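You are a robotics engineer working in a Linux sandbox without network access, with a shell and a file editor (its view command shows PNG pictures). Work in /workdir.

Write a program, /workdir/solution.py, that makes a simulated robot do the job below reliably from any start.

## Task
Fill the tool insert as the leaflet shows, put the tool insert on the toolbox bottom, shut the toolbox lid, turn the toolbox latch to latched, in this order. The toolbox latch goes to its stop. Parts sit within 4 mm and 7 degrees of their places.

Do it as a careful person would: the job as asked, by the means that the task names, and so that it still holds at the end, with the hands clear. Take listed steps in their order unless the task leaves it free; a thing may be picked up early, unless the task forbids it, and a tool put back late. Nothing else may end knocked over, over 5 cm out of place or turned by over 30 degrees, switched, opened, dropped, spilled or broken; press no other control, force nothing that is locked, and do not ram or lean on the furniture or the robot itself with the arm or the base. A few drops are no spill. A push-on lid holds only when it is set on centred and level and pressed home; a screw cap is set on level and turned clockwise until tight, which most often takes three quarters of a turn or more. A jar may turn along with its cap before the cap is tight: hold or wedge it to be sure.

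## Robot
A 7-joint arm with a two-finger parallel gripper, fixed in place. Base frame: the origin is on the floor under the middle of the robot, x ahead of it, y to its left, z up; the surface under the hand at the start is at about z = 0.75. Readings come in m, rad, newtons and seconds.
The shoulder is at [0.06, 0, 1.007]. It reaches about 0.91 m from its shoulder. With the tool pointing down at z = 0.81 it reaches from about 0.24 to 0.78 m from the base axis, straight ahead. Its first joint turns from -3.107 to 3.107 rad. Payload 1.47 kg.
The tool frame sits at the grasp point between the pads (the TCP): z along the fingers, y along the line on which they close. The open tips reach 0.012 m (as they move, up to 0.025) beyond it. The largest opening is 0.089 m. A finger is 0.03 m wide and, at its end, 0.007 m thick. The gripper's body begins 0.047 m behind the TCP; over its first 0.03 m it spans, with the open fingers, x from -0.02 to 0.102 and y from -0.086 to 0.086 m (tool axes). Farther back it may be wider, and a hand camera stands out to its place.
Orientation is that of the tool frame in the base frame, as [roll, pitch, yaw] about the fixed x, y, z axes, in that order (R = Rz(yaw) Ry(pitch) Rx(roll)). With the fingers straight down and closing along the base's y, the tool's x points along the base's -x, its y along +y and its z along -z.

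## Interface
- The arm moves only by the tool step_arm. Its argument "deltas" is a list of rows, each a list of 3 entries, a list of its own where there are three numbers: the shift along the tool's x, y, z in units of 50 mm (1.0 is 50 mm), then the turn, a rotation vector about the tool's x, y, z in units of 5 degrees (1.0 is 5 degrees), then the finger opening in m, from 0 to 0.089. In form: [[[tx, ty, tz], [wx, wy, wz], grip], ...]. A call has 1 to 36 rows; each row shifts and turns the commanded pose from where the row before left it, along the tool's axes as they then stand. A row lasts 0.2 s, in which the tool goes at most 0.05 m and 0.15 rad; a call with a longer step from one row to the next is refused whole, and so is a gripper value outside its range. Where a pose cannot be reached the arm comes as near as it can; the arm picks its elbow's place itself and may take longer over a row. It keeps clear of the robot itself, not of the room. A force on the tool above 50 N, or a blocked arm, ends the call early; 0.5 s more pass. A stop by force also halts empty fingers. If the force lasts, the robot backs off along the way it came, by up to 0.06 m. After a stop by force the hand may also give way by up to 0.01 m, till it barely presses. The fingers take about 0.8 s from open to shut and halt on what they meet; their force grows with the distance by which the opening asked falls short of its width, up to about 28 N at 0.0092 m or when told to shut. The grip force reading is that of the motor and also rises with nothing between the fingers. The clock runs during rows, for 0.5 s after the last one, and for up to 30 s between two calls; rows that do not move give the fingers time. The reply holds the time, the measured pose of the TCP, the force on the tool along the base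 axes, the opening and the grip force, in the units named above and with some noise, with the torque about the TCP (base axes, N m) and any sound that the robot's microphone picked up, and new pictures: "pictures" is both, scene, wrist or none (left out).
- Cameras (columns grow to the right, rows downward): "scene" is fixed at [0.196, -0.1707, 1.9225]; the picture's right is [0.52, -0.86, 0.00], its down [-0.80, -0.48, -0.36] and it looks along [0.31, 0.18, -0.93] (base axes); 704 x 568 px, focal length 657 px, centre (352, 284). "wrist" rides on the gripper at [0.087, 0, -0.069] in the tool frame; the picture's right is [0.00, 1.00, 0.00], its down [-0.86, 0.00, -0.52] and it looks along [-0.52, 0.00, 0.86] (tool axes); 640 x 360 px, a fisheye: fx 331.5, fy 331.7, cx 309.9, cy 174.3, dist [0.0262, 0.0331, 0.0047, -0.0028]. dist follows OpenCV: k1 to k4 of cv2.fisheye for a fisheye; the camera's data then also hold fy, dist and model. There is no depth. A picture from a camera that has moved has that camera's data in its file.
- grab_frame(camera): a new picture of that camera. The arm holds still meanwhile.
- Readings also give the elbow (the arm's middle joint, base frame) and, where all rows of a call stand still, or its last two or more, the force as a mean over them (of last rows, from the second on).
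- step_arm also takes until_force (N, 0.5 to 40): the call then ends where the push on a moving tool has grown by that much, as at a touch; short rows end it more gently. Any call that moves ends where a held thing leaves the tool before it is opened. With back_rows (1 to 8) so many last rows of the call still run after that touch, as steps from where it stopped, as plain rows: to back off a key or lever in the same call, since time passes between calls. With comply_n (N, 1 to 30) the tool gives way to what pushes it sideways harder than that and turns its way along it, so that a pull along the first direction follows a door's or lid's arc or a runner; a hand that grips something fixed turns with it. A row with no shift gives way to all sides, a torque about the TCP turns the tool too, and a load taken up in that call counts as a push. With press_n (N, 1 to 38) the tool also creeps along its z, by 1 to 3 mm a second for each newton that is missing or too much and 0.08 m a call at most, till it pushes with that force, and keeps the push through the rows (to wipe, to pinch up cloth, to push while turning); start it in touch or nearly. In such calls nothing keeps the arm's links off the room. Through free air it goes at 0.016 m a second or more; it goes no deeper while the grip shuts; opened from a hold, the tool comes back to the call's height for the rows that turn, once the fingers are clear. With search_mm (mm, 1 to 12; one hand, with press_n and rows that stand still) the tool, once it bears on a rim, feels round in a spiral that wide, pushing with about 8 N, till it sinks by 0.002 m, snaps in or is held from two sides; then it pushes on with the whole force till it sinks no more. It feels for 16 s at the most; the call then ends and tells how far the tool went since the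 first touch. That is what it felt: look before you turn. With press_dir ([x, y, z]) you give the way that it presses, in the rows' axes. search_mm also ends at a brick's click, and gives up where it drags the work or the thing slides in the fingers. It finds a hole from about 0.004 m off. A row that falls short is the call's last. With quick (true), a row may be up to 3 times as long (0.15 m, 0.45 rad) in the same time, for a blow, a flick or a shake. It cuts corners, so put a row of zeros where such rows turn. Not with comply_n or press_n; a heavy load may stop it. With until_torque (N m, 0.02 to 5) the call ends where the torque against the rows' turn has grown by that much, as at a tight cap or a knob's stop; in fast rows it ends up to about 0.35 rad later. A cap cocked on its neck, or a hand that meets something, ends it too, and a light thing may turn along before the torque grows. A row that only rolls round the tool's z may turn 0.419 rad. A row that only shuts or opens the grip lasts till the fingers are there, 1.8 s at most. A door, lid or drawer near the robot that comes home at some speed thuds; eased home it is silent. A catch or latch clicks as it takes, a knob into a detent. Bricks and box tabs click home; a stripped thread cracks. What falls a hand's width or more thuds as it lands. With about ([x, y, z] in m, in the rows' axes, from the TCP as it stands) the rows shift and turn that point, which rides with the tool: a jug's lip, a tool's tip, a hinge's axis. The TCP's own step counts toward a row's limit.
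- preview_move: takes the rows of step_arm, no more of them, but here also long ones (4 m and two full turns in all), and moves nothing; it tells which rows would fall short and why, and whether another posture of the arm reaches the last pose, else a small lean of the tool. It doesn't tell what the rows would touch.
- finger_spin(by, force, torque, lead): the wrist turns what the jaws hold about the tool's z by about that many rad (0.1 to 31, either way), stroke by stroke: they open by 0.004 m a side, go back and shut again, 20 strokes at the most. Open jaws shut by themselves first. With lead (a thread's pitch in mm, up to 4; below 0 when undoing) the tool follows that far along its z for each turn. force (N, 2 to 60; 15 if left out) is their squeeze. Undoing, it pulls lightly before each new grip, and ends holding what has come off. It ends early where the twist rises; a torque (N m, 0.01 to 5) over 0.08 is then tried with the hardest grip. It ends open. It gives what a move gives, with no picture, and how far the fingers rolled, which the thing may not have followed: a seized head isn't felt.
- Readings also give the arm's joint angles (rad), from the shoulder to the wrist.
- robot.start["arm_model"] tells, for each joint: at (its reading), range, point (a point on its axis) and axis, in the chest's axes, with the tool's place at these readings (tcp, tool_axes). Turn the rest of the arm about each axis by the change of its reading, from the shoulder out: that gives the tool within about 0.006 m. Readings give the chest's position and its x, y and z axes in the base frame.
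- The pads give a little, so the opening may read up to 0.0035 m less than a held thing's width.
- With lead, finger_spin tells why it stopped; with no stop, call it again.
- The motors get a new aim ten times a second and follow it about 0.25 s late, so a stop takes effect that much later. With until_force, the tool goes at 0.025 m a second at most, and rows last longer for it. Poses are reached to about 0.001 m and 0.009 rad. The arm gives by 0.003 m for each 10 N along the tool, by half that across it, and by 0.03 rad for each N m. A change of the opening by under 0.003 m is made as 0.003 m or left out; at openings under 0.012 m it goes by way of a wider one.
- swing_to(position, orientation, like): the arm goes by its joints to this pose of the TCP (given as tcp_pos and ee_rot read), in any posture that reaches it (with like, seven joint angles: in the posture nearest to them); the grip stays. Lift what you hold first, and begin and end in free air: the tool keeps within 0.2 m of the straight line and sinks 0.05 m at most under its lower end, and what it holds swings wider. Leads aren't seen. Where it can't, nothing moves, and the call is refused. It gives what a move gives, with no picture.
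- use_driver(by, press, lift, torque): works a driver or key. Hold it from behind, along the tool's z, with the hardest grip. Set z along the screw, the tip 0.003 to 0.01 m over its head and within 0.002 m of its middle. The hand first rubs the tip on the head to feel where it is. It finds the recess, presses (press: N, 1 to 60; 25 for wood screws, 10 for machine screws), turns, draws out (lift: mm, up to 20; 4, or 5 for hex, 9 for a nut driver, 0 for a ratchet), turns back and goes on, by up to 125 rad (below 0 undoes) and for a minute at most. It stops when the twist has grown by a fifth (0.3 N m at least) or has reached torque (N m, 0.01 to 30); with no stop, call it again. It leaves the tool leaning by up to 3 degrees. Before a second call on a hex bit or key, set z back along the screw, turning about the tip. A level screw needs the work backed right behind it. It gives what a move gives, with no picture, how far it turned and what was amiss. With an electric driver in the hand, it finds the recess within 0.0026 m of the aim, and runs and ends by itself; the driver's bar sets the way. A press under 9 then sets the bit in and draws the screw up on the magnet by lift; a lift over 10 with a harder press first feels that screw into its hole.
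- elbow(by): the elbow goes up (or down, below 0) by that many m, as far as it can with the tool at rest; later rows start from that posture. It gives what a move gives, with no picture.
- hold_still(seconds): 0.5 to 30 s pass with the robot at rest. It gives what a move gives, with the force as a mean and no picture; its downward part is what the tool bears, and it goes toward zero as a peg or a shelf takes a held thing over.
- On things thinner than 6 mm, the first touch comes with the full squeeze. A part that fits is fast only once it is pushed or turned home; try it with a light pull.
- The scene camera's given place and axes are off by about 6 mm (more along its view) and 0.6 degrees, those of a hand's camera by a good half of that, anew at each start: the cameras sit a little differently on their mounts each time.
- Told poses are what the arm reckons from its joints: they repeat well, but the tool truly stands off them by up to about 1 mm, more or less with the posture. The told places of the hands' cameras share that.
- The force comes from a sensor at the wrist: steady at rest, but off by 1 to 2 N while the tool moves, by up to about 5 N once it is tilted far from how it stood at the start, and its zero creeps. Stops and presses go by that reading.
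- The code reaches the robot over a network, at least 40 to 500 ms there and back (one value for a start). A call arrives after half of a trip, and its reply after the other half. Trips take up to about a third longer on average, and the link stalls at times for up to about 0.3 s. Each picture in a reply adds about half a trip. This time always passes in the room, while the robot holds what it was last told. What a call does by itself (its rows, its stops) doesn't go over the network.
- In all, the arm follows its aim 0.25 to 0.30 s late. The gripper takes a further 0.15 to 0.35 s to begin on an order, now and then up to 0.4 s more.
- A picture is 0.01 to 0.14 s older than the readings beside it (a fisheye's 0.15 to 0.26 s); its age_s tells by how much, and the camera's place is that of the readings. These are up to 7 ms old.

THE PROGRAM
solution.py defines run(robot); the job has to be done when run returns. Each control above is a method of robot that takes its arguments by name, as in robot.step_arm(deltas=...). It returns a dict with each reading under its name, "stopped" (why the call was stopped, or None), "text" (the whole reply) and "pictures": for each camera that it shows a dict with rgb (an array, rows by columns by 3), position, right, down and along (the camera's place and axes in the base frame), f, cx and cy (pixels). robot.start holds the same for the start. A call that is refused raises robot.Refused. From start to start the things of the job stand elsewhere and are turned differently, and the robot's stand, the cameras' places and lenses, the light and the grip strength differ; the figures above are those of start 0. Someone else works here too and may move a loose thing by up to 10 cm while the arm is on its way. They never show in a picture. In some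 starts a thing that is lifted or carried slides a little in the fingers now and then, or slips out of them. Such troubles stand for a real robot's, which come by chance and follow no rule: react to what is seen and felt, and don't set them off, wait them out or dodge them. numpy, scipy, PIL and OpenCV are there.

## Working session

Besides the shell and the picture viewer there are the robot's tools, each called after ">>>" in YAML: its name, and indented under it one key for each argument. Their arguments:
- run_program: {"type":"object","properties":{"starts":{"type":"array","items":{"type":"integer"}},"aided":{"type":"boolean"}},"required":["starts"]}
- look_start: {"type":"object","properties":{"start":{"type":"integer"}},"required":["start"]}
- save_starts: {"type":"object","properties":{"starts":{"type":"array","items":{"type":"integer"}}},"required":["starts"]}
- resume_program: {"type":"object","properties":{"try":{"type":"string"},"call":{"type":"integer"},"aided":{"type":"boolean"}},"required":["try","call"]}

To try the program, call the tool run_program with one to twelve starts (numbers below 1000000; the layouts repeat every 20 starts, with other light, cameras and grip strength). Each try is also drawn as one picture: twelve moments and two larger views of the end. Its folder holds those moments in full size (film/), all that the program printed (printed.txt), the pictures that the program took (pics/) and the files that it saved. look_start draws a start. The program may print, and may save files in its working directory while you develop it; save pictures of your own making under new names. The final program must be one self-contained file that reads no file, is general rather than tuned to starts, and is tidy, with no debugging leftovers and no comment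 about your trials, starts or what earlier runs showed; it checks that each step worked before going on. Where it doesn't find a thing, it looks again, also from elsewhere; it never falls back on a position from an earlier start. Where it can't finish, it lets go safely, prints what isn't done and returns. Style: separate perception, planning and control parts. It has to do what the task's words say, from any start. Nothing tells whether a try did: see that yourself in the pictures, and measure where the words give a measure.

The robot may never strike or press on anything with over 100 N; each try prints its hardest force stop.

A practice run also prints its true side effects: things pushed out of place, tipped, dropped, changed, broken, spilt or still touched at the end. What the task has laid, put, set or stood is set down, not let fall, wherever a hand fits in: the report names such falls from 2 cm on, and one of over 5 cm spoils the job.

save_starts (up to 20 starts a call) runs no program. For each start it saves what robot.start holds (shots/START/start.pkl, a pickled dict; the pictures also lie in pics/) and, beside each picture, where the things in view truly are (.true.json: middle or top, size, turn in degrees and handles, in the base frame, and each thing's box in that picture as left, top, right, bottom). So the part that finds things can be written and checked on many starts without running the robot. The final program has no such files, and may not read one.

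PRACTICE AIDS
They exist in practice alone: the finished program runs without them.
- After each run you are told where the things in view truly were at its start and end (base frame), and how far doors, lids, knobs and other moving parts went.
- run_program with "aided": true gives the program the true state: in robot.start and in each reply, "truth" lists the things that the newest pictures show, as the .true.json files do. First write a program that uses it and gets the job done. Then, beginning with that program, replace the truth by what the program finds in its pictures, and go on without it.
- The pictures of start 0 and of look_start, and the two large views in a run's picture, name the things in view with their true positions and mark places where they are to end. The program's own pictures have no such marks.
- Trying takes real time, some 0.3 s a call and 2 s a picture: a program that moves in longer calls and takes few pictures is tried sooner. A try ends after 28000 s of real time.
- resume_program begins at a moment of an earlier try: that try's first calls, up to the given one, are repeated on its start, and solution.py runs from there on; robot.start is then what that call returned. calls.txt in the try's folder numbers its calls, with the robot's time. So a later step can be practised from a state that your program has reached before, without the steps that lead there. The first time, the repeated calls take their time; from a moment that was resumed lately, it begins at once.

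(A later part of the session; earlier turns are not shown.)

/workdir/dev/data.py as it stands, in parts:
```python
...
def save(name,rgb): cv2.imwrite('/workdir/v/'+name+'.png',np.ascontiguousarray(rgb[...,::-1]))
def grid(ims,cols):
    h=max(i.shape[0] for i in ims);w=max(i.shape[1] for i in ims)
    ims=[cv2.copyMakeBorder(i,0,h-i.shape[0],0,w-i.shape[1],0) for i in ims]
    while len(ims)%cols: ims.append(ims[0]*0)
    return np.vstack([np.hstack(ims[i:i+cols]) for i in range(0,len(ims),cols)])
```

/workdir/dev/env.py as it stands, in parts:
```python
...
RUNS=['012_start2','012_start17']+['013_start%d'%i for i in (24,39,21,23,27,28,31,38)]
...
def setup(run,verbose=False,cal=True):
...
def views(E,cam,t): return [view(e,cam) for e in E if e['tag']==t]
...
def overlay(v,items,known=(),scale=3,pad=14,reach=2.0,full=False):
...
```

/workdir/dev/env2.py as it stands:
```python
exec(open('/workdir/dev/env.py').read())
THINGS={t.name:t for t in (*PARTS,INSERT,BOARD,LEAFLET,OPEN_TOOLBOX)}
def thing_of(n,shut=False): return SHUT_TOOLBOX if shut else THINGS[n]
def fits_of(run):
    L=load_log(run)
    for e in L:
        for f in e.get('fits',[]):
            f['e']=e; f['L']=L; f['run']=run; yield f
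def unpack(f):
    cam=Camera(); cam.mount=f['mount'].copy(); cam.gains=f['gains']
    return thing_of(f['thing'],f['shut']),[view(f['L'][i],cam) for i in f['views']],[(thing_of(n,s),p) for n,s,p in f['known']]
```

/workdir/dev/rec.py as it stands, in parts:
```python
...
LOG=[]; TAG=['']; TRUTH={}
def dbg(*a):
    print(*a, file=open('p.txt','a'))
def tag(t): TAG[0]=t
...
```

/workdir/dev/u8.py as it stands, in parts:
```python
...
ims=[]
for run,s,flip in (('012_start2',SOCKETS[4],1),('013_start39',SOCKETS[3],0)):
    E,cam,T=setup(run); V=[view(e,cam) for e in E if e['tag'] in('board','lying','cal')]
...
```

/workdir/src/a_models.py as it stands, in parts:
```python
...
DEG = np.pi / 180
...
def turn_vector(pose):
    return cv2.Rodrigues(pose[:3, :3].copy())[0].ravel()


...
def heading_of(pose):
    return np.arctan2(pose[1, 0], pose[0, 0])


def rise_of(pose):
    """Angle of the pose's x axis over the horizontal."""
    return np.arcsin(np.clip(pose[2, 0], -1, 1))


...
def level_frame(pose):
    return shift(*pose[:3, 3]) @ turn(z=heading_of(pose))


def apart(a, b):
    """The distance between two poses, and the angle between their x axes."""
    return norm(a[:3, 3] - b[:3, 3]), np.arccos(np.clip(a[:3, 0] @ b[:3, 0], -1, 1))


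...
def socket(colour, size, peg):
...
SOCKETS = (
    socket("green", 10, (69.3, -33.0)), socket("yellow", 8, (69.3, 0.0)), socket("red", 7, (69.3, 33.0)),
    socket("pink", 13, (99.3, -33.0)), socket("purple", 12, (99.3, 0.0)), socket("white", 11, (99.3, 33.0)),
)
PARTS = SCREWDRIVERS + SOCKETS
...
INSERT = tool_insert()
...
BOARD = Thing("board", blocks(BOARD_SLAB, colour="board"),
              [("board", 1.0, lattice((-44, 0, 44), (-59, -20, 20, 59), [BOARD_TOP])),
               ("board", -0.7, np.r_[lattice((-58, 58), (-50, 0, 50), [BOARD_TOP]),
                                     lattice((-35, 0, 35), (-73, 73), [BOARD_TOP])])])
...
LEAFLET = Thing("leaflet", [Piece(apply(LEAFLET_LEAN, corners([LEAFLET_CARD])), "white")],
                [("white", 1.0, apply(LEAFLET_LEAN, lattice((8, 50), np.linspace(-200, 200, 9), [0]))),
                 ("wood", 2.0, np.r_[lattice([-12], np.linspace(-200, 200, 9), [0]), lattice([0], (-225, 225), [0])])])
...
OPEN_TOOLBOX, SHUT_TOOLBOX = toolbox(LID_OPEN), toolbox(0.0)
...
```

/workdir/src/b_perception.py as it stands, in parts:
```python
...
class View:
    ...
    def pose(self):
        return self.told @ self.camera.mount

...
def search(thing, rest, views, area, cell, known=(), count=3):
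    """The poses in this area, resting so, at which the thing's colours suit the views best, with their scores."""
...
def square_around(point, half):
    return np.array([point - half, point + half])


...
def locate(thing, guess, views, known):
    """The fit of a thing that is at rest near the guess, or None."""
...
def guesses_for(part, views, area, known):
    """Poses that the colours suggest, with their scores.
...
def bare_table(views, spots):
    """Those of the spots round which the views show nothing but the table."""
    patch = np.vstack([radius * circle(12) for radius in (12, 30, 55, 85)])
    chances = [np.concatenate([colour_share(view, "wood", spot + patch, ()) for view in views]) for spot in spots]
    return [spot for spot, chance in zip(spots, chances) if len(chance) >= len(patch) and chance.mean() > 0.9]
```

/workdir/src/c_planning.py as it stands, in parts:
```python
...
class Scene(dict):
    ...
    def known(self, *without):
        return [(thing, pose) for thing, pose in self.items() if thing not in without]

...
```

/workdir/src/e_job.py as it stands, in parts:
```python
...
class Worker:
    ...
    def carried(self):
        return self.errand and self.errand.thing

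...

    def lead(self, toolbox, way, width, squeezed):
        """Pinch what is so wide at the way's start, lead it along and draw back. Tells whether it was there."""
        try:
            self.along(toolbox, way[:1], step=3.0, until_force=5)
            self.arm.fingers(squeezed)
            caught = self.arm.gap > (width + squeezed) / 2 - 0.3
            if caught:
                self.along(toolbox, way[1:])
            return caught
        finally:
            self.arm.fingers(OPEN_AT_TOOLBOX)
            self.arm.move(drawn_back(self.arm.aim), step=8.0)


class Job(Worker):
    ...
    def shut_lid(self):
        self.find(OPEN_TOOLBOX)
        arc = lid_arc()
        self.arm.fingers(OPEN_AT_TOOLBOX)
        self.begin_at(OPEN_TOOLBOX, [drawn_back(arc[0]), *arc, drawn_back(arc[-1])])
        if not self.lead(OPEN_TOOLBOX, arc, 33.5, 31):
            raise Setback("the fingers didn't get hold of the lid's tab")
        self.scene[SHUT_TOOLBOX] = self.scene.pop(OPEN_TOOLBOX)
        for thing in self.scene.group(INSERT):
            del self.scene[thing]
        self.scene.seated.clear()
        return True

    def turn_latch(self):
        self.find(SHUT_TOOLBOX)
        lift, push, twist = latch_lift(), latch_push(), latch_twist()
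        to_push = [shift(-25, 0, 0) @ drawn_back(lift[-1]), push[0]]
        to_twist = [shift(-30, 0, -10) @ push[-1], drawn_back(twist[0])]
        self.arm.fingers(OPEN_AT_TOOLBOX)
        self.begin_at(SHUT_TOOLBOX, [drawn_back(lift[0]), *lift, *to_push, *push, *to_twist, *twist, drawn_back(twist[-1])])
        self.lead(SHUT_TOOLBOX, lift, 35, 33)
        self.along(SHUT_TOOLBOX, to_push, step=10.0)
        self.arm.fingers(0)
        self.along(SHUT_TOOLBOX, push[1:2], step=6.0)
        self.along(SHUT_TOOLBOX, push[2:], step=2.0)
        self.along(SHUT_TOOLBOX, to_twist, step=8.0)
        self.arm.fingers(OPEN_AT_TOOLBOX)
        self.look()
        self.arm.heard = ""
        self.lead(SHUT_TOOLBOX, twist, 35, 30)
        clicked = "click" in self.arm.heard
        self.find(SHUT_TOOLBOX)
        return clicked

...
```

```bash
cd /workdir; python - <<'EOF'
p='/workdir/src/e_job.py'; s=open(p).read()
s=s.replace('''    def lead(self, toolbox, way, width, squeezed):
        """Pinch what is so wide at the way's start, lead it along and draw back. Tells whether it was there."""''','''    def lead(self, toolbox, way, squeezed):
        """Pinch what is at the way's start, lead it along and draw back. Tells whether anything was there."""''')
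s=s.replace("caught = self.arm.gap > (width + squeezed) / 2 - 0.3","caught = self.arm.gap > squeezed + 1")
s=s.replace("arc, 33.5, 31)","arc, 31)").replace("lift, 35, 33)","lift, 33)").replace("twist, 35, 30)","twist, 30)")
open(p,'w').write(s)
EOF
cat > dev/hooks.py <<'EOF'

# ---- dev hooks
np.set_printoptions(precision=1,suppress=True,linewidth=200)
JOB=[None]; QUIET=[0]
def _d(a,b,axes=None):
    axes=level_frame(a) if axes is None else axes
    return np.r_[(b[:3,3]-a[:3,3])@axes[:3,:3], turn_vector(b@inv(a))@axes[:3,:3]/DEG]
def _pk(known): return [(t.name,t is SHUT_TOOLBOX,p) for t,p in known]
_track=track
def track(thing,guess,views,leeway,reach=8.0,known=(),axes=None):
    import sys
    if QUIET[0]: return _track(thing,guess,views,leeway,reach,known,axes)
    who=sys._getframe(1).f_code.co_name
    keep=[]; global fit_outline; _f=fit_outline
    def spy(*a,**k):
        keep.append(_f(*a,**k)); return keep[-1]
    fit_outline=spy
    try: f=_track(thing,guess,views,leeway,reach,known,axes)
    finally: fit_outline=_f
    g=keep[0] if keep else None
    if views: LOG[-1].setdefault('fits',[]).append(dict(who=who,thing=thing.name,shut=thing is SHUT_TOOLBOX,guess=guess,pose=g and g.pose,support=g and g.support,strain=g and g.strain,colour=g and g.colour,ok=f is not None,leeway=leeway,axes=axes,views=[v.index for v in views],mount=views[0].camera.mount.copy(),gains=views[0].camera.gains,known=_pk(known)))
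    dbg('  fit',who[:7],thing.name[:10],'ok' if f else 'FAIL',*(() if g is None else (np.round(100*np.array(g.support)).astype(int),'c%.2f'%g.colour,'s%.1f'%g.strain,_d(guess,g.pose,axes))))
    return f
_detect=detect
def detect(thing,views,area,known):
    t=time.time(); QUIET[0]+=1
    try: f=_detect(thing,views,area,known)
    finally: QUIET[0]-=1
    LOG[-1].setdefault('detects',[]).append(dict(thing=thing.name,shut=thing is SHUT_TOOLBOX,pose=f and f.pose,area=area,views=[v.index for v in views],mount=views[0].camera.mount.copy(),gains=views[0].camera.gains,known=_pk(known)))
    dbg('  detect',thing.name[:10],*(['NONE'] if f is None else (np.round(100*np.array(f.support)).astype(int),'c%.2f'%f.colour,'s%.1f'%f.strain,f.pose[:3,3],'%d/%d'%(heading_of(f.pose)/DEG,rise_of(f.pose)/DEG))),'%.1fs'%(time.time()-t)); return f
_hex=hex_evidence
def hex_evidence(socket,pose,view):
    e=_hex(socket,pose,view); dbg('  hex',socket.name[:6],'%d/%d'%(heading_of(pose)/DEG,rise_of(pose)/DEG),'%.2f'%e); return e
_View=View
class View(_View):
    def __init__(s,picture,*a):
        _View.__init__(s,picture,*a); s.index=picture.get('index')
def _wrap(cls,name):
    f=getattr(cls,name)
    def g(self,*a,**k):
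        JOB[0]=self; tag(name+' '+' '.join(getattr(x,'name','') or getattr(getattr(x,'thing',None),'name','') for x in a))
        if name in('seat','fill_insert','stow_insert','shut_lid','turn_latch'):
            LOG[-1]['state']=dict(step=name,mount=self.camera.mount.copy(),gains=self.camera.gains,known=_pk(self.scene.known()),seated=[t.name for t in self.scene.seated],spots=self.scene.free_spots,opening=self.arm.opening)
        dbg('==',TAG[0],'@%d'%(len(LOG)-1), self.carried.name if self.carried else '')
        try: return f(self,*a,**k)
        except Setback as e:
            if not hasattr(e,'said'): e.said=1; dbg('!! SETBACK',e,'@%d'%(len(LOG)-1))
            raise
    setattr(cls,name,g)
for _n in ('find','take','put','back_off','put_aside','lead'): _wrap(Worker,_n)
for _n in ('survey','calibrate','take_stock','seat','fill_insert','stow_insert','shut_lid','turn_latch'): _wrap(Job,_n)
EOF
sed -i "s/if name=='preview_move': dbg('   preview',.*/if name=='preview_move': dbg('   preview',r['text'][:200].replace('\\\\n',' | '))/" dev/rec.py; grep -n preview dev/rec.py
cat > dev/u10.py <<'EOF'
exec(open('/workdir/dev/env2.py').read())
for run in RUNS:
    E,cam,T=setup(run); S=views(E,cam,'survey'); B=views(E,cam,'board')[2:]; K=[]
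    sh=np.array([60,0,1007.]); out=[]
    for thing,cell in ((OPEN_TOOLBOX,8),(LEAFLET,8),(INSERT,4),(BOARD,4)):
        sc,p=search(thing,thing.rests[0],S,square_around(sh,900),cell,K)[0]; K.append((thing,T[INSERT] if thing is INSERT else p))
    f=locate(BOARD,K[-1][1],B,K[:-1]); out.append('B%s'%(f and np.round(f.support,2)))
    if f: K[-1]=(BOARD,f.pose)
    for p in PARTS:
        f=detect(p,B,square_around(K[3][1][:3,3],130),K) if p.is_socket else detect(p,S,square_around(np.array([458,-334,750]),480),K)
        out.append('%s:%s'%(p.name[:2] if p.is_socket else p.name[5],'NONE' if f is None else '%d/%.1f/%d%s'%(100*np.mean(f.support),norm(f.pose[:3,3]-T[p][:3,3]),apart(f.pose,T[p])[1]/DEG,'')))
        if f: K.append((p,f.pose))
    spots=[sh*(1,1,0)+(r*np.cos(b*DEG),r*np.sin(b*DEG),750) for b in range(-75,61,5) for r in (420,480,540)]
    print(run[4:],*out,'free',len(bare_table(S,spots)))
EOF
time python dev/u10.py
```

```text
16:        if name=='preview_move': dbg('   preview',r['text'][:200].replace('\n',' | '))
start2 B[0.93 0.94] r:98/1.2/0 f:100/0.8/0 c:92/1.1/0  :90/0.6/0 gr:81/0.7/0 ye:85/1.2/0 re:83/0.8/0 pi:79/0.9/0 pu:75/70.7/90 wh:NONE free 35
start17 B[0.88 0.91] r:91/0.9/0 f:98/2.1/0 c:88/2.3/0  :92/2.1/0 gr:86/1.3/0 ye:84/1.6/0 re:86/1.4/0 pi:87/1.3/0 pu:83/1.6/180 wh:74/1.0/0 free 37
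start24 B[0.85 0.89] r:97/2.6/0 f:98/2.5/0 c:100/3.2/0  :95/2.8/0 gr:79/2.4/0 ye:89/1.0/0 re:89/1.4/0 pi:86/2.1/0 pu:92/44.3/180 wh:91/2.2/180 free 34
start39 B[0.93 0.87] r:92/0.3/0 f:99/0.6/0 c:88/0.8/0  :90/1.1/0 gr:85/1.2/0 ye:86/105.6/180 re:83/1.3/0 pi:NONE pu:86/1.8/0 wh:72/63.9/180 free 38
start21 B[0.76 0.91] r:73/0.8/0 f:NONE c:87/2.1/0  :87/2.5/0 gr:NONE ye:78/1.7/0 re:79/32.2/180 pi:83/4.6/180 pu:93/48.4/180 wh:71/1.1/0 free 43
start23 B[0.8  0.92] r:97/3.1/0 f:97/3.5/0 c:94/3.3/0  :92/3.1/0 gr:84/1.2/0 ye:79/1.3/0 re:85/1.4/0 pi:92/5.0/180 pu:90/1.2/0 wh:80/0.8/180 free 31
start27 B[0.87 0.8 ] r:96/1.9/0 f:98/2.1/0 c:93/2.1/0  :92/3.5/0 gr:87/0.9/180 ye:86/1.2/0 re:89/1.1/0 pi:81/0.8/179 pu:86/1.6/0 wh:75/0.7/180 free 39
start28 B[0.88 0.89] r:82/2.4/0 f:98/2.2/0 c:86/2.0/0  :92/2.3/0 gr:84/0.8/0 ye:63/57.0/0 re:85/1.4/0 pi:83/1.1/0 pu:90/72.9/180 wh:79/1.3/0 free 30
start31 B[0.98 0.8 ] r:91/2.0/0 f:96/2.4/0 c:92/2.7/0  :90/1.8/0 gr:80/1.4/180 ye:81/0.9/0 re:80/1.3/0 pi:80/1.4/0 pu:86/1.4/180 wh:NONE free 30
start38 B[0.9  0.95] r:96/1.7/0 f:97/0.7/0 c:90/0.5/1  :91/0.9/0 gr:66/0.7/0 ye:85/1.8/0 re:83/0.8/0 pi:77/29.3/0 pu:88/1.4/0 wh:73/1.1/0 free 38
real	3m4.015s
user	3m0.644s
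sys	0m3.476s
```

```bash
cd /workdir; cat > dev/u11.py <<'EOF'
exec(open('/workdir/dev/env2.py').read())
ims=[]
for run,p in (('013_start24',4),('013_start39',1),('013_start21',0),('013_start31',5),('013_start28',4)):
    p=SOCKETS[p]
    E,cam,T=setup(run); S=views(E,cam,'survey'); B=views(E,cam,'board')[2:]
    bo=search(BOARD,BOARD.rests[0],S,square_around(np.array([60,0,0]),900),4,[(INSERT,T[INSERT])])[0][1]; bo=locate(BOARD,bo,B,[]).pose
    K=[(INSERT,T[INSERT]),(BOARD,bo)]+[(s,T[s]) for s in SOCKETS[:SOCKETS.index(p)]]
    G=sorted(guesses_for(p,B,square_around(bo[:3,3],130),K),key=lambda h:-h[0])[:5]
    print(run,p.name,T[p][:3,3])
    for sc,g in G+[(0,T[p])]:
        f=locate(p,g,B,K); print('  %.2f'%sc,g[:3,3],round(rise_of(g)/DEG),f and (np.round(f.support,2),round(float(f.colour),2),round(f.strain,1),f.pose[:3,3]))
    ims+=[overlay(v,[(p,T[p])],K,scale=1,full=True) for v in B]
save('a',grid(ims,3))
EOF
python dev/u11.py
```

```text
013_start24 purple socket [ 586. -428.  771.]
  0.74 [ 591.17 -421.39  767.5 ] 0 None
  0.67 [ 588.67 -428.89  771.5 ] 90 (array([0.9, 0.9]), 0.51, np.float64(0.4), array([ 586.69, -429.19,  771.5 ]))
  0.55 [ 581.17 -436.39  767.5 ] 0 None
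  0.50 [ 593.67 -436.39  767.5 ] 0 None
  0.45 [ 546.17 -403.89  771.5 ] 90 (array([0.7 , 0.63]), 0.5, np.float64(0.4), array([ 547.41, -406.38,  771.5 ]))
  0.00 [ 586. -428.  771.] 90 (array([0.89, 0.91]), 0.51, np.float64(0.4), array([ 586.68, -429.19,  771.5 ]))
013_start39 yellow socket [692.   1. 771.]
  0.46 [747.   -91.28 771.5 ] 90 None
  0.44 [692.     1.22 771.5 ] 90 (array([0.56, 0.63]), 0.29, np.float64(0.4), array([691.21,   2.35, 771.5 ]))
  0.42 [742.   -91.28 765.5 ] 0 None
  0.00 [692.   1. 771.] 90 (array([0.55, 0.61]), 0.29, np.float64(0.5), array([691.2 ,   2.46, 771.  ]))
013_start21 green socket [748.   9. 771.]
  0.65 [745.59  14.19 766.5 ] 0 None
  0.52 [750.59   6.69 771.5 ] 90 None
  0.50 [758.09  14.19 766.5 ] 0 None
  0.45 [748.09  -0.81 766.5 ] 0 None
  0.41 [645.59 -68.31 757.5 ] 0 None
  0.00 [748.   9. 771.] 90 (array([0.72, 0.86]), 0.47, np.float64(0.9), array([748.84,   7.48, 771.5 ]))
013_start31 white socket [642.  59. 771.]
  0.77 [739.93 211.12 758.  ] 0 None
  0.69 [742.43  53.62 758.  ] 0 None
  0.61 [752.43 218.62 762.5 ] 90 None
  0.59 [744.93 181.12 762.5 ] 90 None
  0.58 [747.43  58.62 762.5 ] 90 None
  0.00 [642.  59. 771.] 90 (array([0.76, 0.66]), 0.27, np.float64(1.1), array([641.99,  57.7 , 771.5 ]))
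013_start28 purple socket [698.  51. 771.]
  0.76 [698.15  49.22 771.5 ] 90 (array([0.85, 0.89]), 0.61, np.float64(0.6), array([698.71,  50.58, 771.5 ]))
  0.64 [700.65  56.72 767.5 ] 0 None
  0.64 [698.15  44.22 767.5 ] 0 None
  0.46 [643.15   4.22 771.5 ] 90 (array([0.62, 0.69]), 0.5, np.float64(0.7), array([642.81,   3.2 , 771.5 ]))
  0.00 [698.  51. 771.] 90 (array([0.85, 0.87]), 0.6, np.float64(0.8), array([698.78,  50.67, 771.  ]))
```

View /workdir/v/a.png

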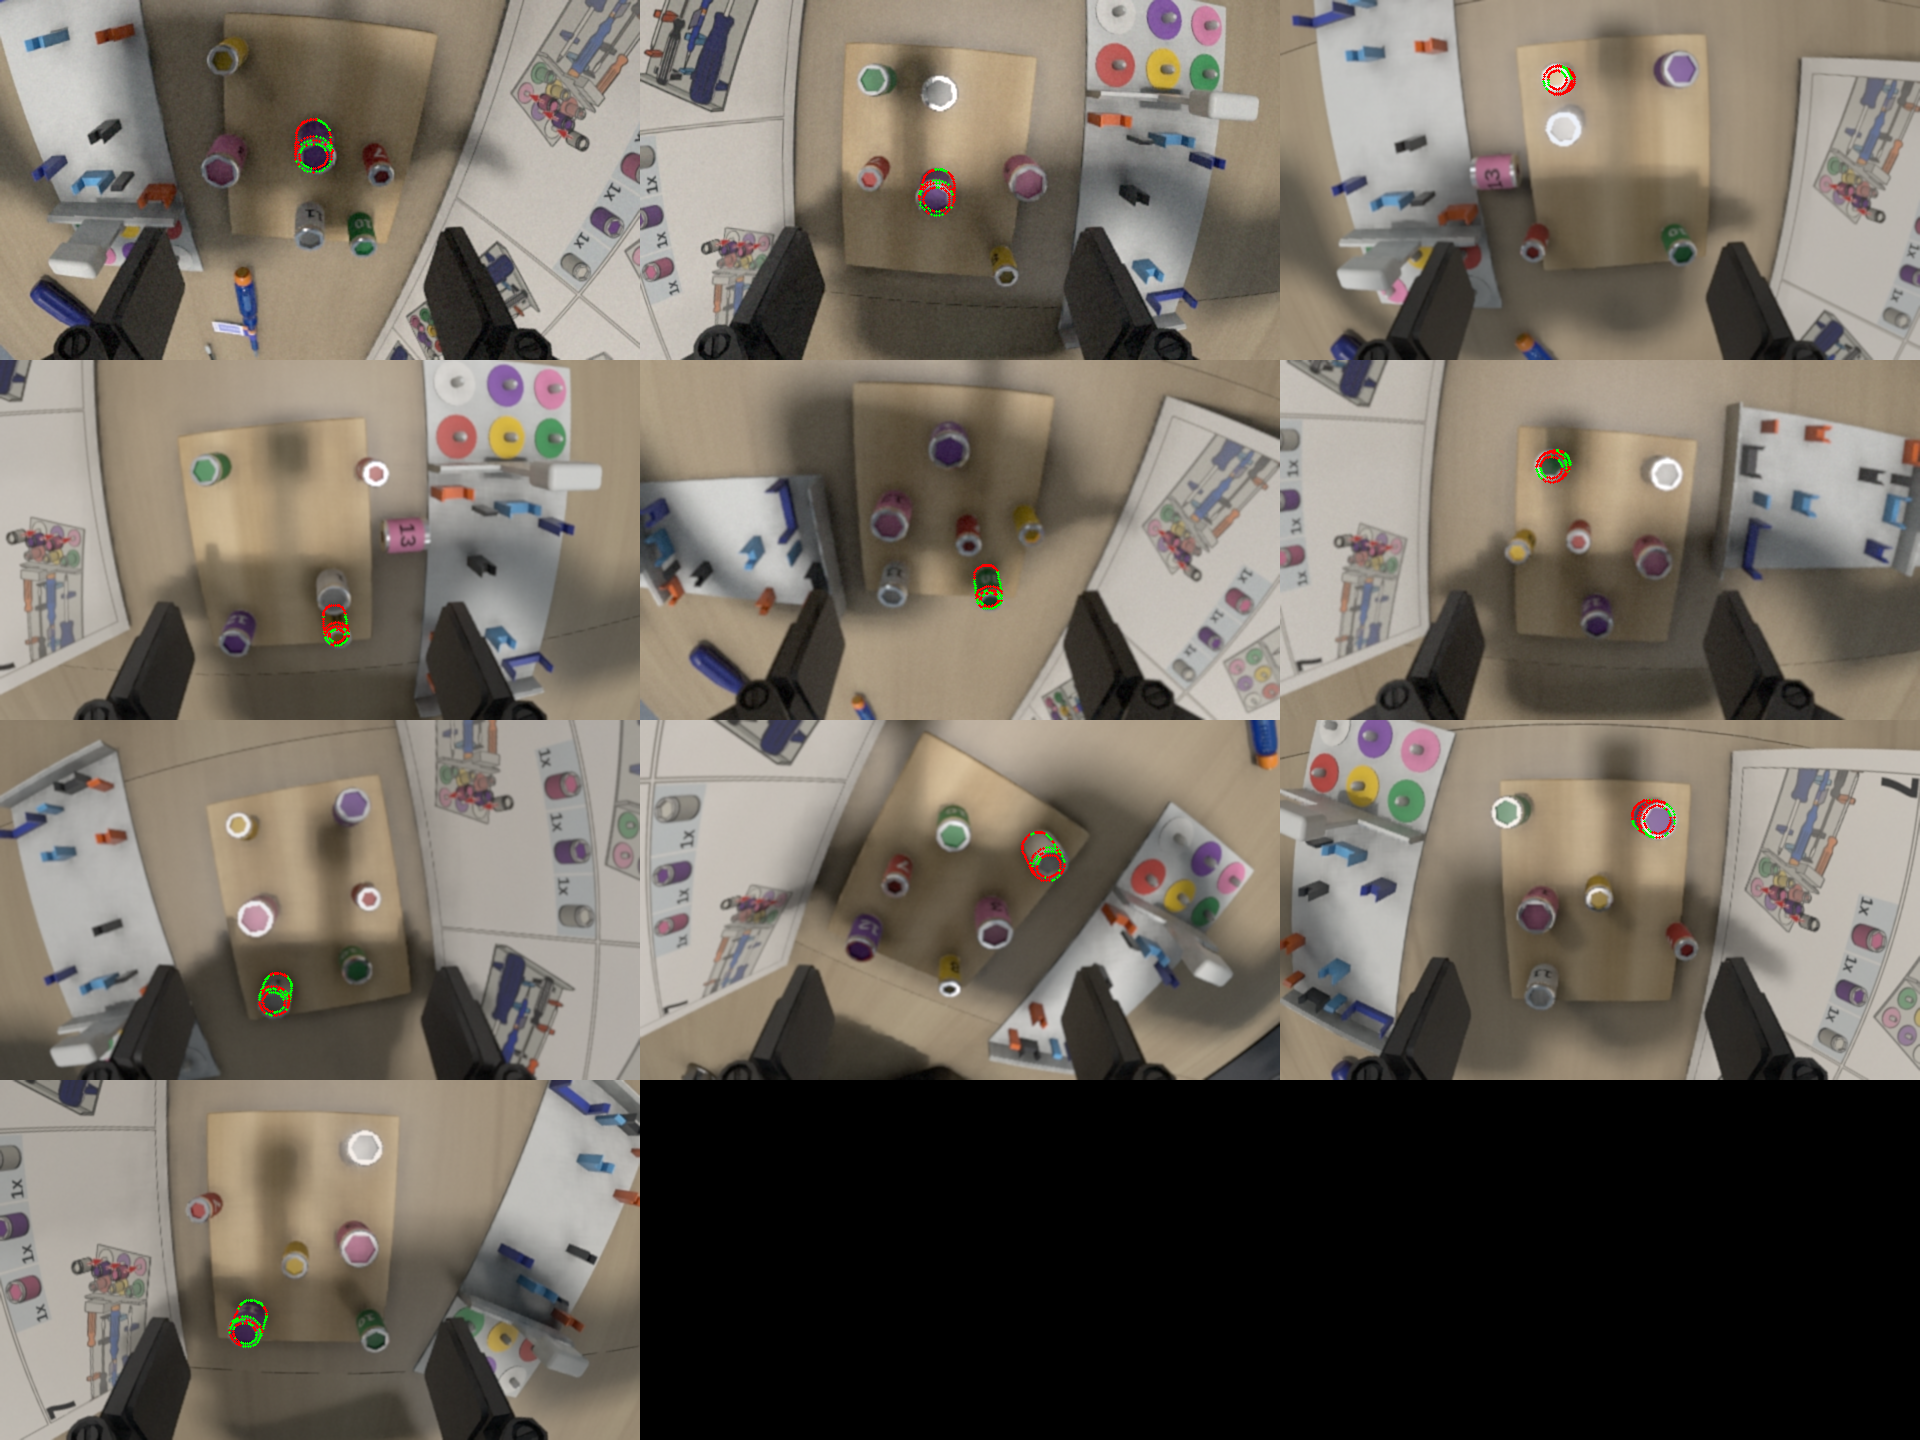

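```bash
cd /workdir; ls; wc -l src/*; cat src/a_models.py
```

```text
__pycache__
dev
pics
runs
shots
solution.py
src
src_old
src_old2
src_old3
start0
v
  355 src/a_models.py
  420 src/b_perception.py
  465 src/c_planning.py
   85 src/d_control.py
  466 src/e_job.py
 1791 total
"""Fill a tool insert, put it into the toolbox, shut the lid and latch it.

Lengths are in millimetres and angles in radians; poses are 4 x 4 matrices.
The file has five parts: models, perception, planning, control and the job.
"""
import functools
import itertools
from dataclasses import dataclass

import cv2
import numpy as np
from numpy.linalg import inv, norm
from scipy.spatial import ConvexHull
from scipy.spatial.distance import cdist
from scipy.spatial.transform import Rotation

# ======================================================================================
# Geometry and models of the things
# ======================================================================================

DEG = np.pi / 180
TABLE = 750.0
UP = np.array([0.0, 0.0, 1.0])


def frame(rotation=None, origin=(0, 0, 0)):
    pose = np.eye(4)
    if rotation is not None:
        pose[:3, :3] = rotation
    pose[:3, 3] = origin
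    return pose


def shift(x=0.0, y=0.0, z=0.0):
    return frame(origin=(x, y, z))


def turn(x=0.0, y=0.0, z=0.0):
    """The rotation with this rotation vector."""
    return frame(cv2.Rodrigues(np.array([x, y, z], float))[0])


def turn_vector(pose):
    return cv2.Rodrigues(pose[:3, :3].copy())[0].ravel()


def wrap(angle):
    return (angle + np.pi) % (2 * np.pi) - np.pi


def apply(pose, points):
    return np.asarray(points, float) @ pose[:3, :3].T + pose[:3, 3]


def unit(vectors):
    vectors = np.asarray(vectors, float)
    return vectors / (norm(vectors, axis=-1, keepdims=True) + 1e-12)


def heading_of(pose):
    return np.arctan2(pose[1, 0], pose[0, 0])


def rise_of(pose):
    """Angle of the pose's x axis over the horizontal."""
    return np.arcsin(np.clip(pose[2, 0], -1, 1))


def stands(pose):
    return abs(rise_of(pose)) > np.pi / 4


def level_frame(pose):
    return shift(*pose[:3, 3]) @ turn(z=heading_of(pose))


def apart(a, b):
    """The distance between two poses, and the angle between their x axes."""
    return norm(a[:3, 3] - b[:3, 3]), np.arccos(np.clip(a[:3, 0] @ b[:3, 0], -1, 1))


def axis_pose(origin, heading, rise=0.0):
    """Pose with its x axis along this heading and rise, and a level y axis."""
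    return shift(*origin) @ turn(z=heading) @ turn(y=-rise)


def hand_pose(heading=0.0, pitch=0.0, roll=0.0):
    """Fingers down with the camera toward the heading; pitch swings the fingers that way."""
    return turn(z=heading) @ turn(x=roll) @ turn(y=-pitch) @ np.diag([1.0, -1.0, -1.0, 1.0])


def box(x, y, z):
    """An axis-aligned box as its lower and upper corner."""
    return np.sort(np.array([x, y, z], float), axis=1).T


def corners(boxes):
    return np.array([c for b in boxes for c in itertools.product(*b.T)])


def circle(count):
    angles = np.arange(count) * 2 * np.pi / count
    return np.c_[np.cos(angles), np.sin(angles), 0 * angles]


def lattice(x, y, z):
    return np.array(list(itertools.product(x, y, z)), float)


def rounded_outline(x, y, z, radius):
    """Points round a level rectangle with rounded corners."""
    ways = circle(16) @ turn(z=1e-3)[:3, :3]
    return np.c_[np.where(ways[:, 0] > 0, x[1] - radius, x[0] + radius),
                 np.where(ways[:, 1] > 0, y[1] - radius, y[0] + radius), np.full(16, z)] + radius * ways


# Colours as they look once the table is balanced to "wood". Bare metal has none of its own.
COLOURS = {name: np.array(rgb, float) for name, rgb in {
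    "metal": (0, 0, 0), "wood": (.58, .51, .41), "board": (.66, .54, .37), "white": (.74, .73, .71),
    "black": (.10, .11, .12), "lid": (.38, .09, .07), "navy": (.12, .13, .29), "blue": (.11, .20, .46),
    "orange": (.64, .27, .15), "amber": (.56, .28, .14), "green": (.15, .36, .19), "yellow": (.56, .44, .12),
    "red": (.48, .16, .15), "pink": (.58, .32, .42), "purple": (.29, .17, .41),
}.items()}

# Colours between grey and wood: their ranges of warmth and of brightness, and how vivid they get.
PLAIN_COLOURS = {"wood": ((0.14, 0.5), (-2.4, 1), 0.05), "board": ((0.28, 0.5), (-2, 1), 0.06),
                 "white": ((-0.1, 0.125), (-1.45, 1), 0.06), "black": ((-0.3, 0.14), (-9, -1.25), 0.18)}


class Piece:
    """A convex piece of a thing. One without a colour shows no edges; a hollow one hides nothing."""

    def __init__(self, vertices, colour=None, hollow=False):
        hull = ConvexHull(vertices)
        self.vertices, self.colour, self.hollow = hull.points[hull.vertices], colour, hollow
        self.planes = np.unique(hull.equations.round(3), axis=0)

    def crossing(self, points, rays):
        """How far along each ray the piece ends, or minus infinity where the ray's line misses it."""
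        rates = rays @ self.planes[:, :3].T + 1e-9
        reach = -(points @ self.planes[:, :3].T + self.planes[:, 3]) / rates
        enters, leaves = np.where(rates < 0, reach, -np.inf).max(axis=1), np.where(rates > 0, reach, np.inf).min(axis=1)
        return np.where((leaves > enters) & (not self.hollow), leaves, -np.inf)


def blocks(*boxes, colour=None):
    return [Piece(corners([b]), colour) for b in boxes]


@dataclass(eq=False)
class Thing:
    name: str
    pieces: list
    probes: list = ()       # (colour, weight, points): where its colours are, or with a weight under 0 are not
    rests: list = (shift(z=TABLE),)     # the ways it can lie, at the base's origin
    marks: list = ()        # (colour, points, tangents, outward): further edges on it
    width: float = 0.0      # how wide it is where the fingers take it
    is_socket: bool = False

    def __post_init__(self):
        self.vertices = np.vstack([piece.vertices for piece in self.pieces])


@dataclass(eq=False)
class Part(Thing):
    """A turned part. Its x axis runs from handle to tip, or from drive end to hex end."""
    profile: np.ndarray = None      # rows of (x, radius)
    seat: np.ndarray = None         # its place in the insert's frame
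    grip_at: float = 0.0            # where on the axis the fingers take it

    def radius(self, x):
        return np.interp(x, *self.profile.T)


def turned_pieces(sections):
    ring = np.roll(circle(20), 1, axis=1)
    return [Piece(np.vstack([(x, 0, 0) + r * ring for x, r in ends]), colour)
            for colour, profile in sections for ends in zip(profile, profile[1:])]


def screwdriver(name, sections, seat, grip_at, width, height, rise):
    colour, handle = max(sections, key=lambda section: max(r for _, r in section[1]))
    profile = np.vstack([section[1] for section in sections])
    along = np.linspace(handle[0][0] + 8, handle[-1][0] - 8, 7)
    beside = np.r_[lattice(along[::2], np.array([-1, 1]) * (width / 2 + 6), [0]), [(profile[0, 0] - 8, 0, 0)]]
    probes = [(colour, 1.0, lattice(along, [0], [0])), (colour, -1.0, beside), ("wood", 0.2, beside),
              ("wood", -0.3, lattice(np.linspace(15, 60, 4), [0], [0])),
              ("wood", 0.3, lattice(np.linspace(25, 60, 2), (-8, 8), [0]))]
    return Part(name, turned_pieces(sections), probes, [axis_pose((0, 0, TABLE + height), 0.0, rise)], profile=profile,
                seat=axis_pose((*seat[:2], 15.0), seat[2]), grip_at=grip_at, width=width)


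def socket(colour, size, peg):
    r, sleeve = size / 2 + 2.5, colour.replace("white", "metal")
    sections = [(None, ((-12.5, r - 1), (-10.2, r - 0.4))), (sleeve, ((-10.2, r), (10, r))),
                (None, ((10, r - 0.3), (10.8, r + 0.2), (13, r - 0.45)))]
    ring, axis = np.roll(circle(36), 1, axis=1), np.array([1.0, 0, 0])
    marks = [(edge, x * axis + radius * ring, np.cross(axis, ring), outward) for edge, x, radius, outward in (
        (sleeve, -10.2, r, -axis), (sleeve, 10, r, axis), (sleeve, 13, 0.525 * size - 0.1, ring), ("metal", 13, r - 0.4, ring))]
    within, around = lattice((-9, -4, 1), (-r / 2, r / 2), (-r / 2, r / 2)), np.roll(circle(8), 1, axis=1) * (r + 12)
    probes = [(colour, 0.25, within), (colour, -0.3, around), ("wood", 0.1, around)]
    rests = [axis_pose((0, 0, TABLE + 12.5), 0.0, np.pi / 2), shift(z=TABLE + r)]
    return Part(colour + " socket", turned_pieces(sections), probes, rests, marks,
                profile=np.array([(-12.5, r), (12.5, r)]),
                seat=axis_pose((*peg, 13.2), 0.0, np.pi / 2), width=2 * r, is_socket=True)


BOARD_TOP = 9.0
PLATE_TOP = 3.5
SQUARE_DRIVE = 6.35

# The parts in the order of the leaflet. The insert's frame lies in the middle of its plate's
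# top, with x toward the pegs.
SCREWDRIVERS = (
    screwdriver("big cross-head screwdriver",
                [("navy", ((-82, 2.5), (-79.9, 7.4), (-77.5, 10.2), (-71.3, 12.7), (-39.7, 13.2), (-19.7, 10.6),
                           (-10, 8.7), (-3, 9.1), (2.5, 10.7), (6.5, 9.8))),
                 ("metal", ((6.5, 2.4), (79.3, 2.2)))],
                (-30.9, -33.3, 0.0), -38.0, 28.0, 10.3, -3 * DEG),
    screwdriver("slim flat screwdriver",
                [("black", ((-68, 2.4), (-66.2, 4.7), (-63.2, 5.6), (-24.1, 5.5), (-17.7, 3.3), (-11.9, 5.4),
                            (-8.3, 4.5))),
                 ("black", ((-8.3, 1.4), (54.7, 1.4))), ("metal", ((54.7, 1.7), (67.4, 2.0)))],
                (-42.75, 19.0, 0.0), -36.0, 12.0, 5.4, 0.0),
    screwdriver("slim cross-head screwdriver",
                [("orange", ((-67.8, 2.8), (-65.8, 4.9), (-62.9, 5.7), (-24.1, 5.6), (-17.5, 3.4), (-11.9, 5.6),
                             (-8.1, 4.6))),
                 ("metal", ((-8.1, 1.4), (68, 1.3)))],
                (-19.4, 40.5, np.pi), -36.0, 12.0, 5.3, -2.9 * DEG),
    screwdriver("mains tester",
                [("amber", ((-68.9, 2.8), (-66.8, 5.8), (-59.7, 6.1))),
                 ("blue", ((-59.7, 5.6), (-54.8, 7.1), (-20.1, 7.1), (-10.9, 4.5), (-2.4, 6.1), (4.3, 3.6),
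                           (49.3, 3), (52.4, 1.5))),
                 ("metal", ((52.4, 1.5), (68.4, 1.3)))],
                (-19.75, -2.8, np.pi), -27.0, 15.0, 6.5, -2.1 * DEG),
)
SOCKETS = (
    socket("green", 10, (69.3, -33.0)), socket("yellow", 8, (69.3, 0.0)), socket("red", 7, (69.3, 33.0)),
    socket("pink", 13, (99.3, -33.0)), socket("purple", 12, (99.3, 0.0)), socket("white", 11, (99.3, 33.0)),
)
PARTS = SCREWDRIVERS + SOCKETS
TESTER = SCREWDRIVERS[3]
PEG_HEIGHT = 11.0

PLATE = box((-114, 114), (-50.5, 50.5), (-PLATE_TOP, 0))
HANDLE = box((47.3, 59.3), (-16, 16), (42, 60.5))
WALLS = (HANDLE, box((50.5, 55.5), (-16, 16), (0, 42)), box((50.5, 55.5), (-50.5, 50.5), (0, 20)),
         box((-116, -112.3), (-51.5, 51.5), (-4.5, 18)))
CRADLES = {
    "navy": (box((-93, -88), (-50, -16.3), (0, 19.5)), box((13.3, 18.6), (-39.1, -27.4), (0, 20.5))),
    "black": (box((-103, -98), (10, 28), (0, 19)), box((-7.6, -2.4), (14.3, 23.9), (0, 19.6)),
              box((26.6, 29.3), (14.9, 23.2), (0, 16.5))),
    "orange": (box((36.5, 41.7), (31.2, 49.4), (0, 18.6)), box((-58.8, -53.6), (35.4, 45.1), (0, 19.7)),
               box((-92.5, -89.5), (36.3, 44.2), (0, 17))),
    "blue": (box((25.5, 30.5), (-13.7, 7.9), (0, 19.5)), box((-62.7, -57.5), (-9.3, 3.5), (0, 20)),
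             box((-93.7, -90.3), (-7, 1.4), (0, 16.8))),
}
INSERT_BOXES = WALLS + sum(CRADLES.values(), ())


def straight_mark(colour, start, end, outward):
    way = np.subtract(end, start)
    return colour, np.linspace(start, end, int(norm(way) / 6) + 2), unit(way), outward


def tool_insert():
    discs = {part.pieces[1].colour: part.seat[:3, 3] * (1, 1, 0) + 0.7 * UP for part in SOCKETS[:5]}
    ring = circle(30)
    marks = [(colour, centre + 12.5 * ring, np.cross(UP, ring), ring) for colour, centre in discs.items()]
    probes = [(colour, 1.0, centre + 8 * circle(4)) for colour, centre in discs.items()]
    probes.append(("white", 0.5, lattice((-75, -35, 5), (-42, -18, 30), [0.7])))
    pieces = blocks(PLATE, colour="white") + blocks(*WALLS)
    for colour, boxes in CRADLES.items():
        pieces += blocks(*boxes, colour=colour)
    return Thing("tool insert", pieces, probes, [shift(z=TABLE + PLATE_TOP)], marks, width=12.0)


INSERT = tool_insert()

BOARD_SLAB = box((-50, 50), (-65, 65), (0, BOARD_TOP))
BOARD = Thing("board", blocks(BOARD_SLAB, colour="board"),
              [("board", 1.0, lattice((-44, 0, 44), (-59, -20, 20, 59), [BOARD_TOP])),
               ("board", -0.7, np.r_[lattice((-58, 58), (-50, 0, 50), [BOARD_TOP]),
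                                     lattice((-35, 0, 35), (-73, 73), [BOARD_TOP])])])

LEAFLET_LEAN = turn(y=-60 * DEG)
LEAFLET_CARD = box((0, 297), (-210, 210), (-1, 1))
LEAFLET = Thing("leaflet", [Piece(apply(LEAFLET_LEAN, corners([LEAFLET_CARD])), "white")],
                [("white", 1.0, apply(LEAFLET_LEAN, lattice((8, 50), np.linspace(-200, 200, 9), [0]))),
                 ("wood", 2.0, np.r_[lattice([-12], np.linspace(-200, 200, 9), [0]), lattice([0], (-225, 225), [0])])])

# The toolbox's frame lies on the table under the middle of its free bottom, with x toward the hinge.
BOX_FLOOR = 4.0
BOX_BODY = box((-61.8, 80), (-138.4, 138.4), (0, 95))
HINGE = (85.5, 0.0, 95.0)
LATCH_PIVOT = (-65.0, 0.0, 78.0)
LID_OPEN = 120 * DEG
LID_BODY = box((-147.3, -5.5), (-137.3, 137.3), (0, 45))
OPEN_TRAY = box((52, 120), (-130, 130), (100, 134))


def lid_pose(angle):
    """The lid's frame, on the hinge, in the toolbox's frame."""
    return shift(*HINGE) @ turn(y=angle)


def toolbox(lid_angle, P=dict(rx=-60.4, ry=139.1, rr=13.5, lx=-149.4, ly=138.6, lr=14, mx=-147.3, my=137.3, mz=15, tx=-138, ty=128, tz=45, fx0=-48.9, fy=124.4, tab=-154.8, tabw=16.6, tab0=-4, tab1=5)):
    def shell(*levels):
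        return np.vstack([rounded_outline(x, (-y, y), z, radius) for x, y, z, radius in levels])

    rim = shell(((P['rx'], 80), P['ry'], 85, P['rr']), ((P['rx'], 80), P['ry'], 95, P['rr']))
    lid = shell(((P['lx'], -5.5), P['ly'], 0, P['lr']), ((P['mx'], -5.5), P['my'], P['mz'], P['lr']), ((P['tx'], -14), P['ty'], P['tz'], 16))
    tab = corners([box((P['tab'], -146), (-P['tabw'], P['tabw']), (P['tab0'], P['tab1']))])
    pieces = [Piece(rim, "black", hollow=True)] + [Piece(apply(lid_pose(lid_angle), v), "lid") for v in (lid, tab)]
    pieces += blocks(box((-82, -61), (-20, 20), (44, 84)), box((-58, -53), (-130, 130), (0, 94)),
                     *(box((-55, 76), (side * 128, side * 134), (0, 94)) for side in (1, -1)))
    across = np.linspace(-120, 120, 5)
    marks = []
    if lid_angle:
        pieces += blocks(box((52, 125), (-142, 142), (95, 134)))
        marks = [straight_mark("white", (x, -110, BOX_FLOOR), (x, 110, BOX_FLOOR), (np.sign(x), 0, 0)) for x in (P['fx0'],)]
        marks += [straight_mark("white", (-40, y, BOX_FLOOR), (58, y, BOX_FLOOR), (0, np.sign(y), 0)) for y in (-P['fy'], P['fy'])]
        probes = [("black", 1.0, lattice((-48, 0, 50), across, [95])),
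                  ("lid", 1.5, apply(lid_pose(lid_angle), lattice([-125], across, [20])))]
    else:
        pieces += blocks(box((-10, 30), (-70, 70), (135, 152)))
        probes = [("lid", 1.0, lattice((-40, 55), across, [135]))]
    probes.append(("wood", 1.0, np.r_[lattice([-85], across[[0, 1, 3, 4]], [50]), lattice((-40, 20), (-160, 160), [95])]))
    return Thing("toolbox", pieces, probes, marks=marks)


OPEN_TOOLBOX, SHUT_TOOLBOX = toolbox(LID_OPEN), toolbox(0.0)

CAMERA_AT = np.array([87.0, 0.0, -69.0])
CAMERA_LOOKS = unit([-0.52, 0.0, 0.86])


def finger_tip(gap):
    """How far the finger tips reach beyond the TCP at this opening."""
    return 25.0 - max(gap / 2 - 6.0, 0.0) ** 2 / 114.0


def finger_boxes(gap):
    tip, inner = finger_tip(gap), gap / 2
    steps = ((7.0, tip), (12.5, tip - 10), (32.0, tip - 37), (52.0, tip - 53))
    return [box((-15.5, 15.5), (side * inner, side * (inner + thick)), (-80, end))
            for thick, end in steps for side in (1, -1)]


def hand_boxes(gap):
    return finger_boxes(gap) + [box((-37, 37), (-51, 51), (-150, -47)),
                                box((30, 106), (-22, 22), (-150, -63)),
                                box((-56, -33), (-20, 20), (-150, -82))]
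```

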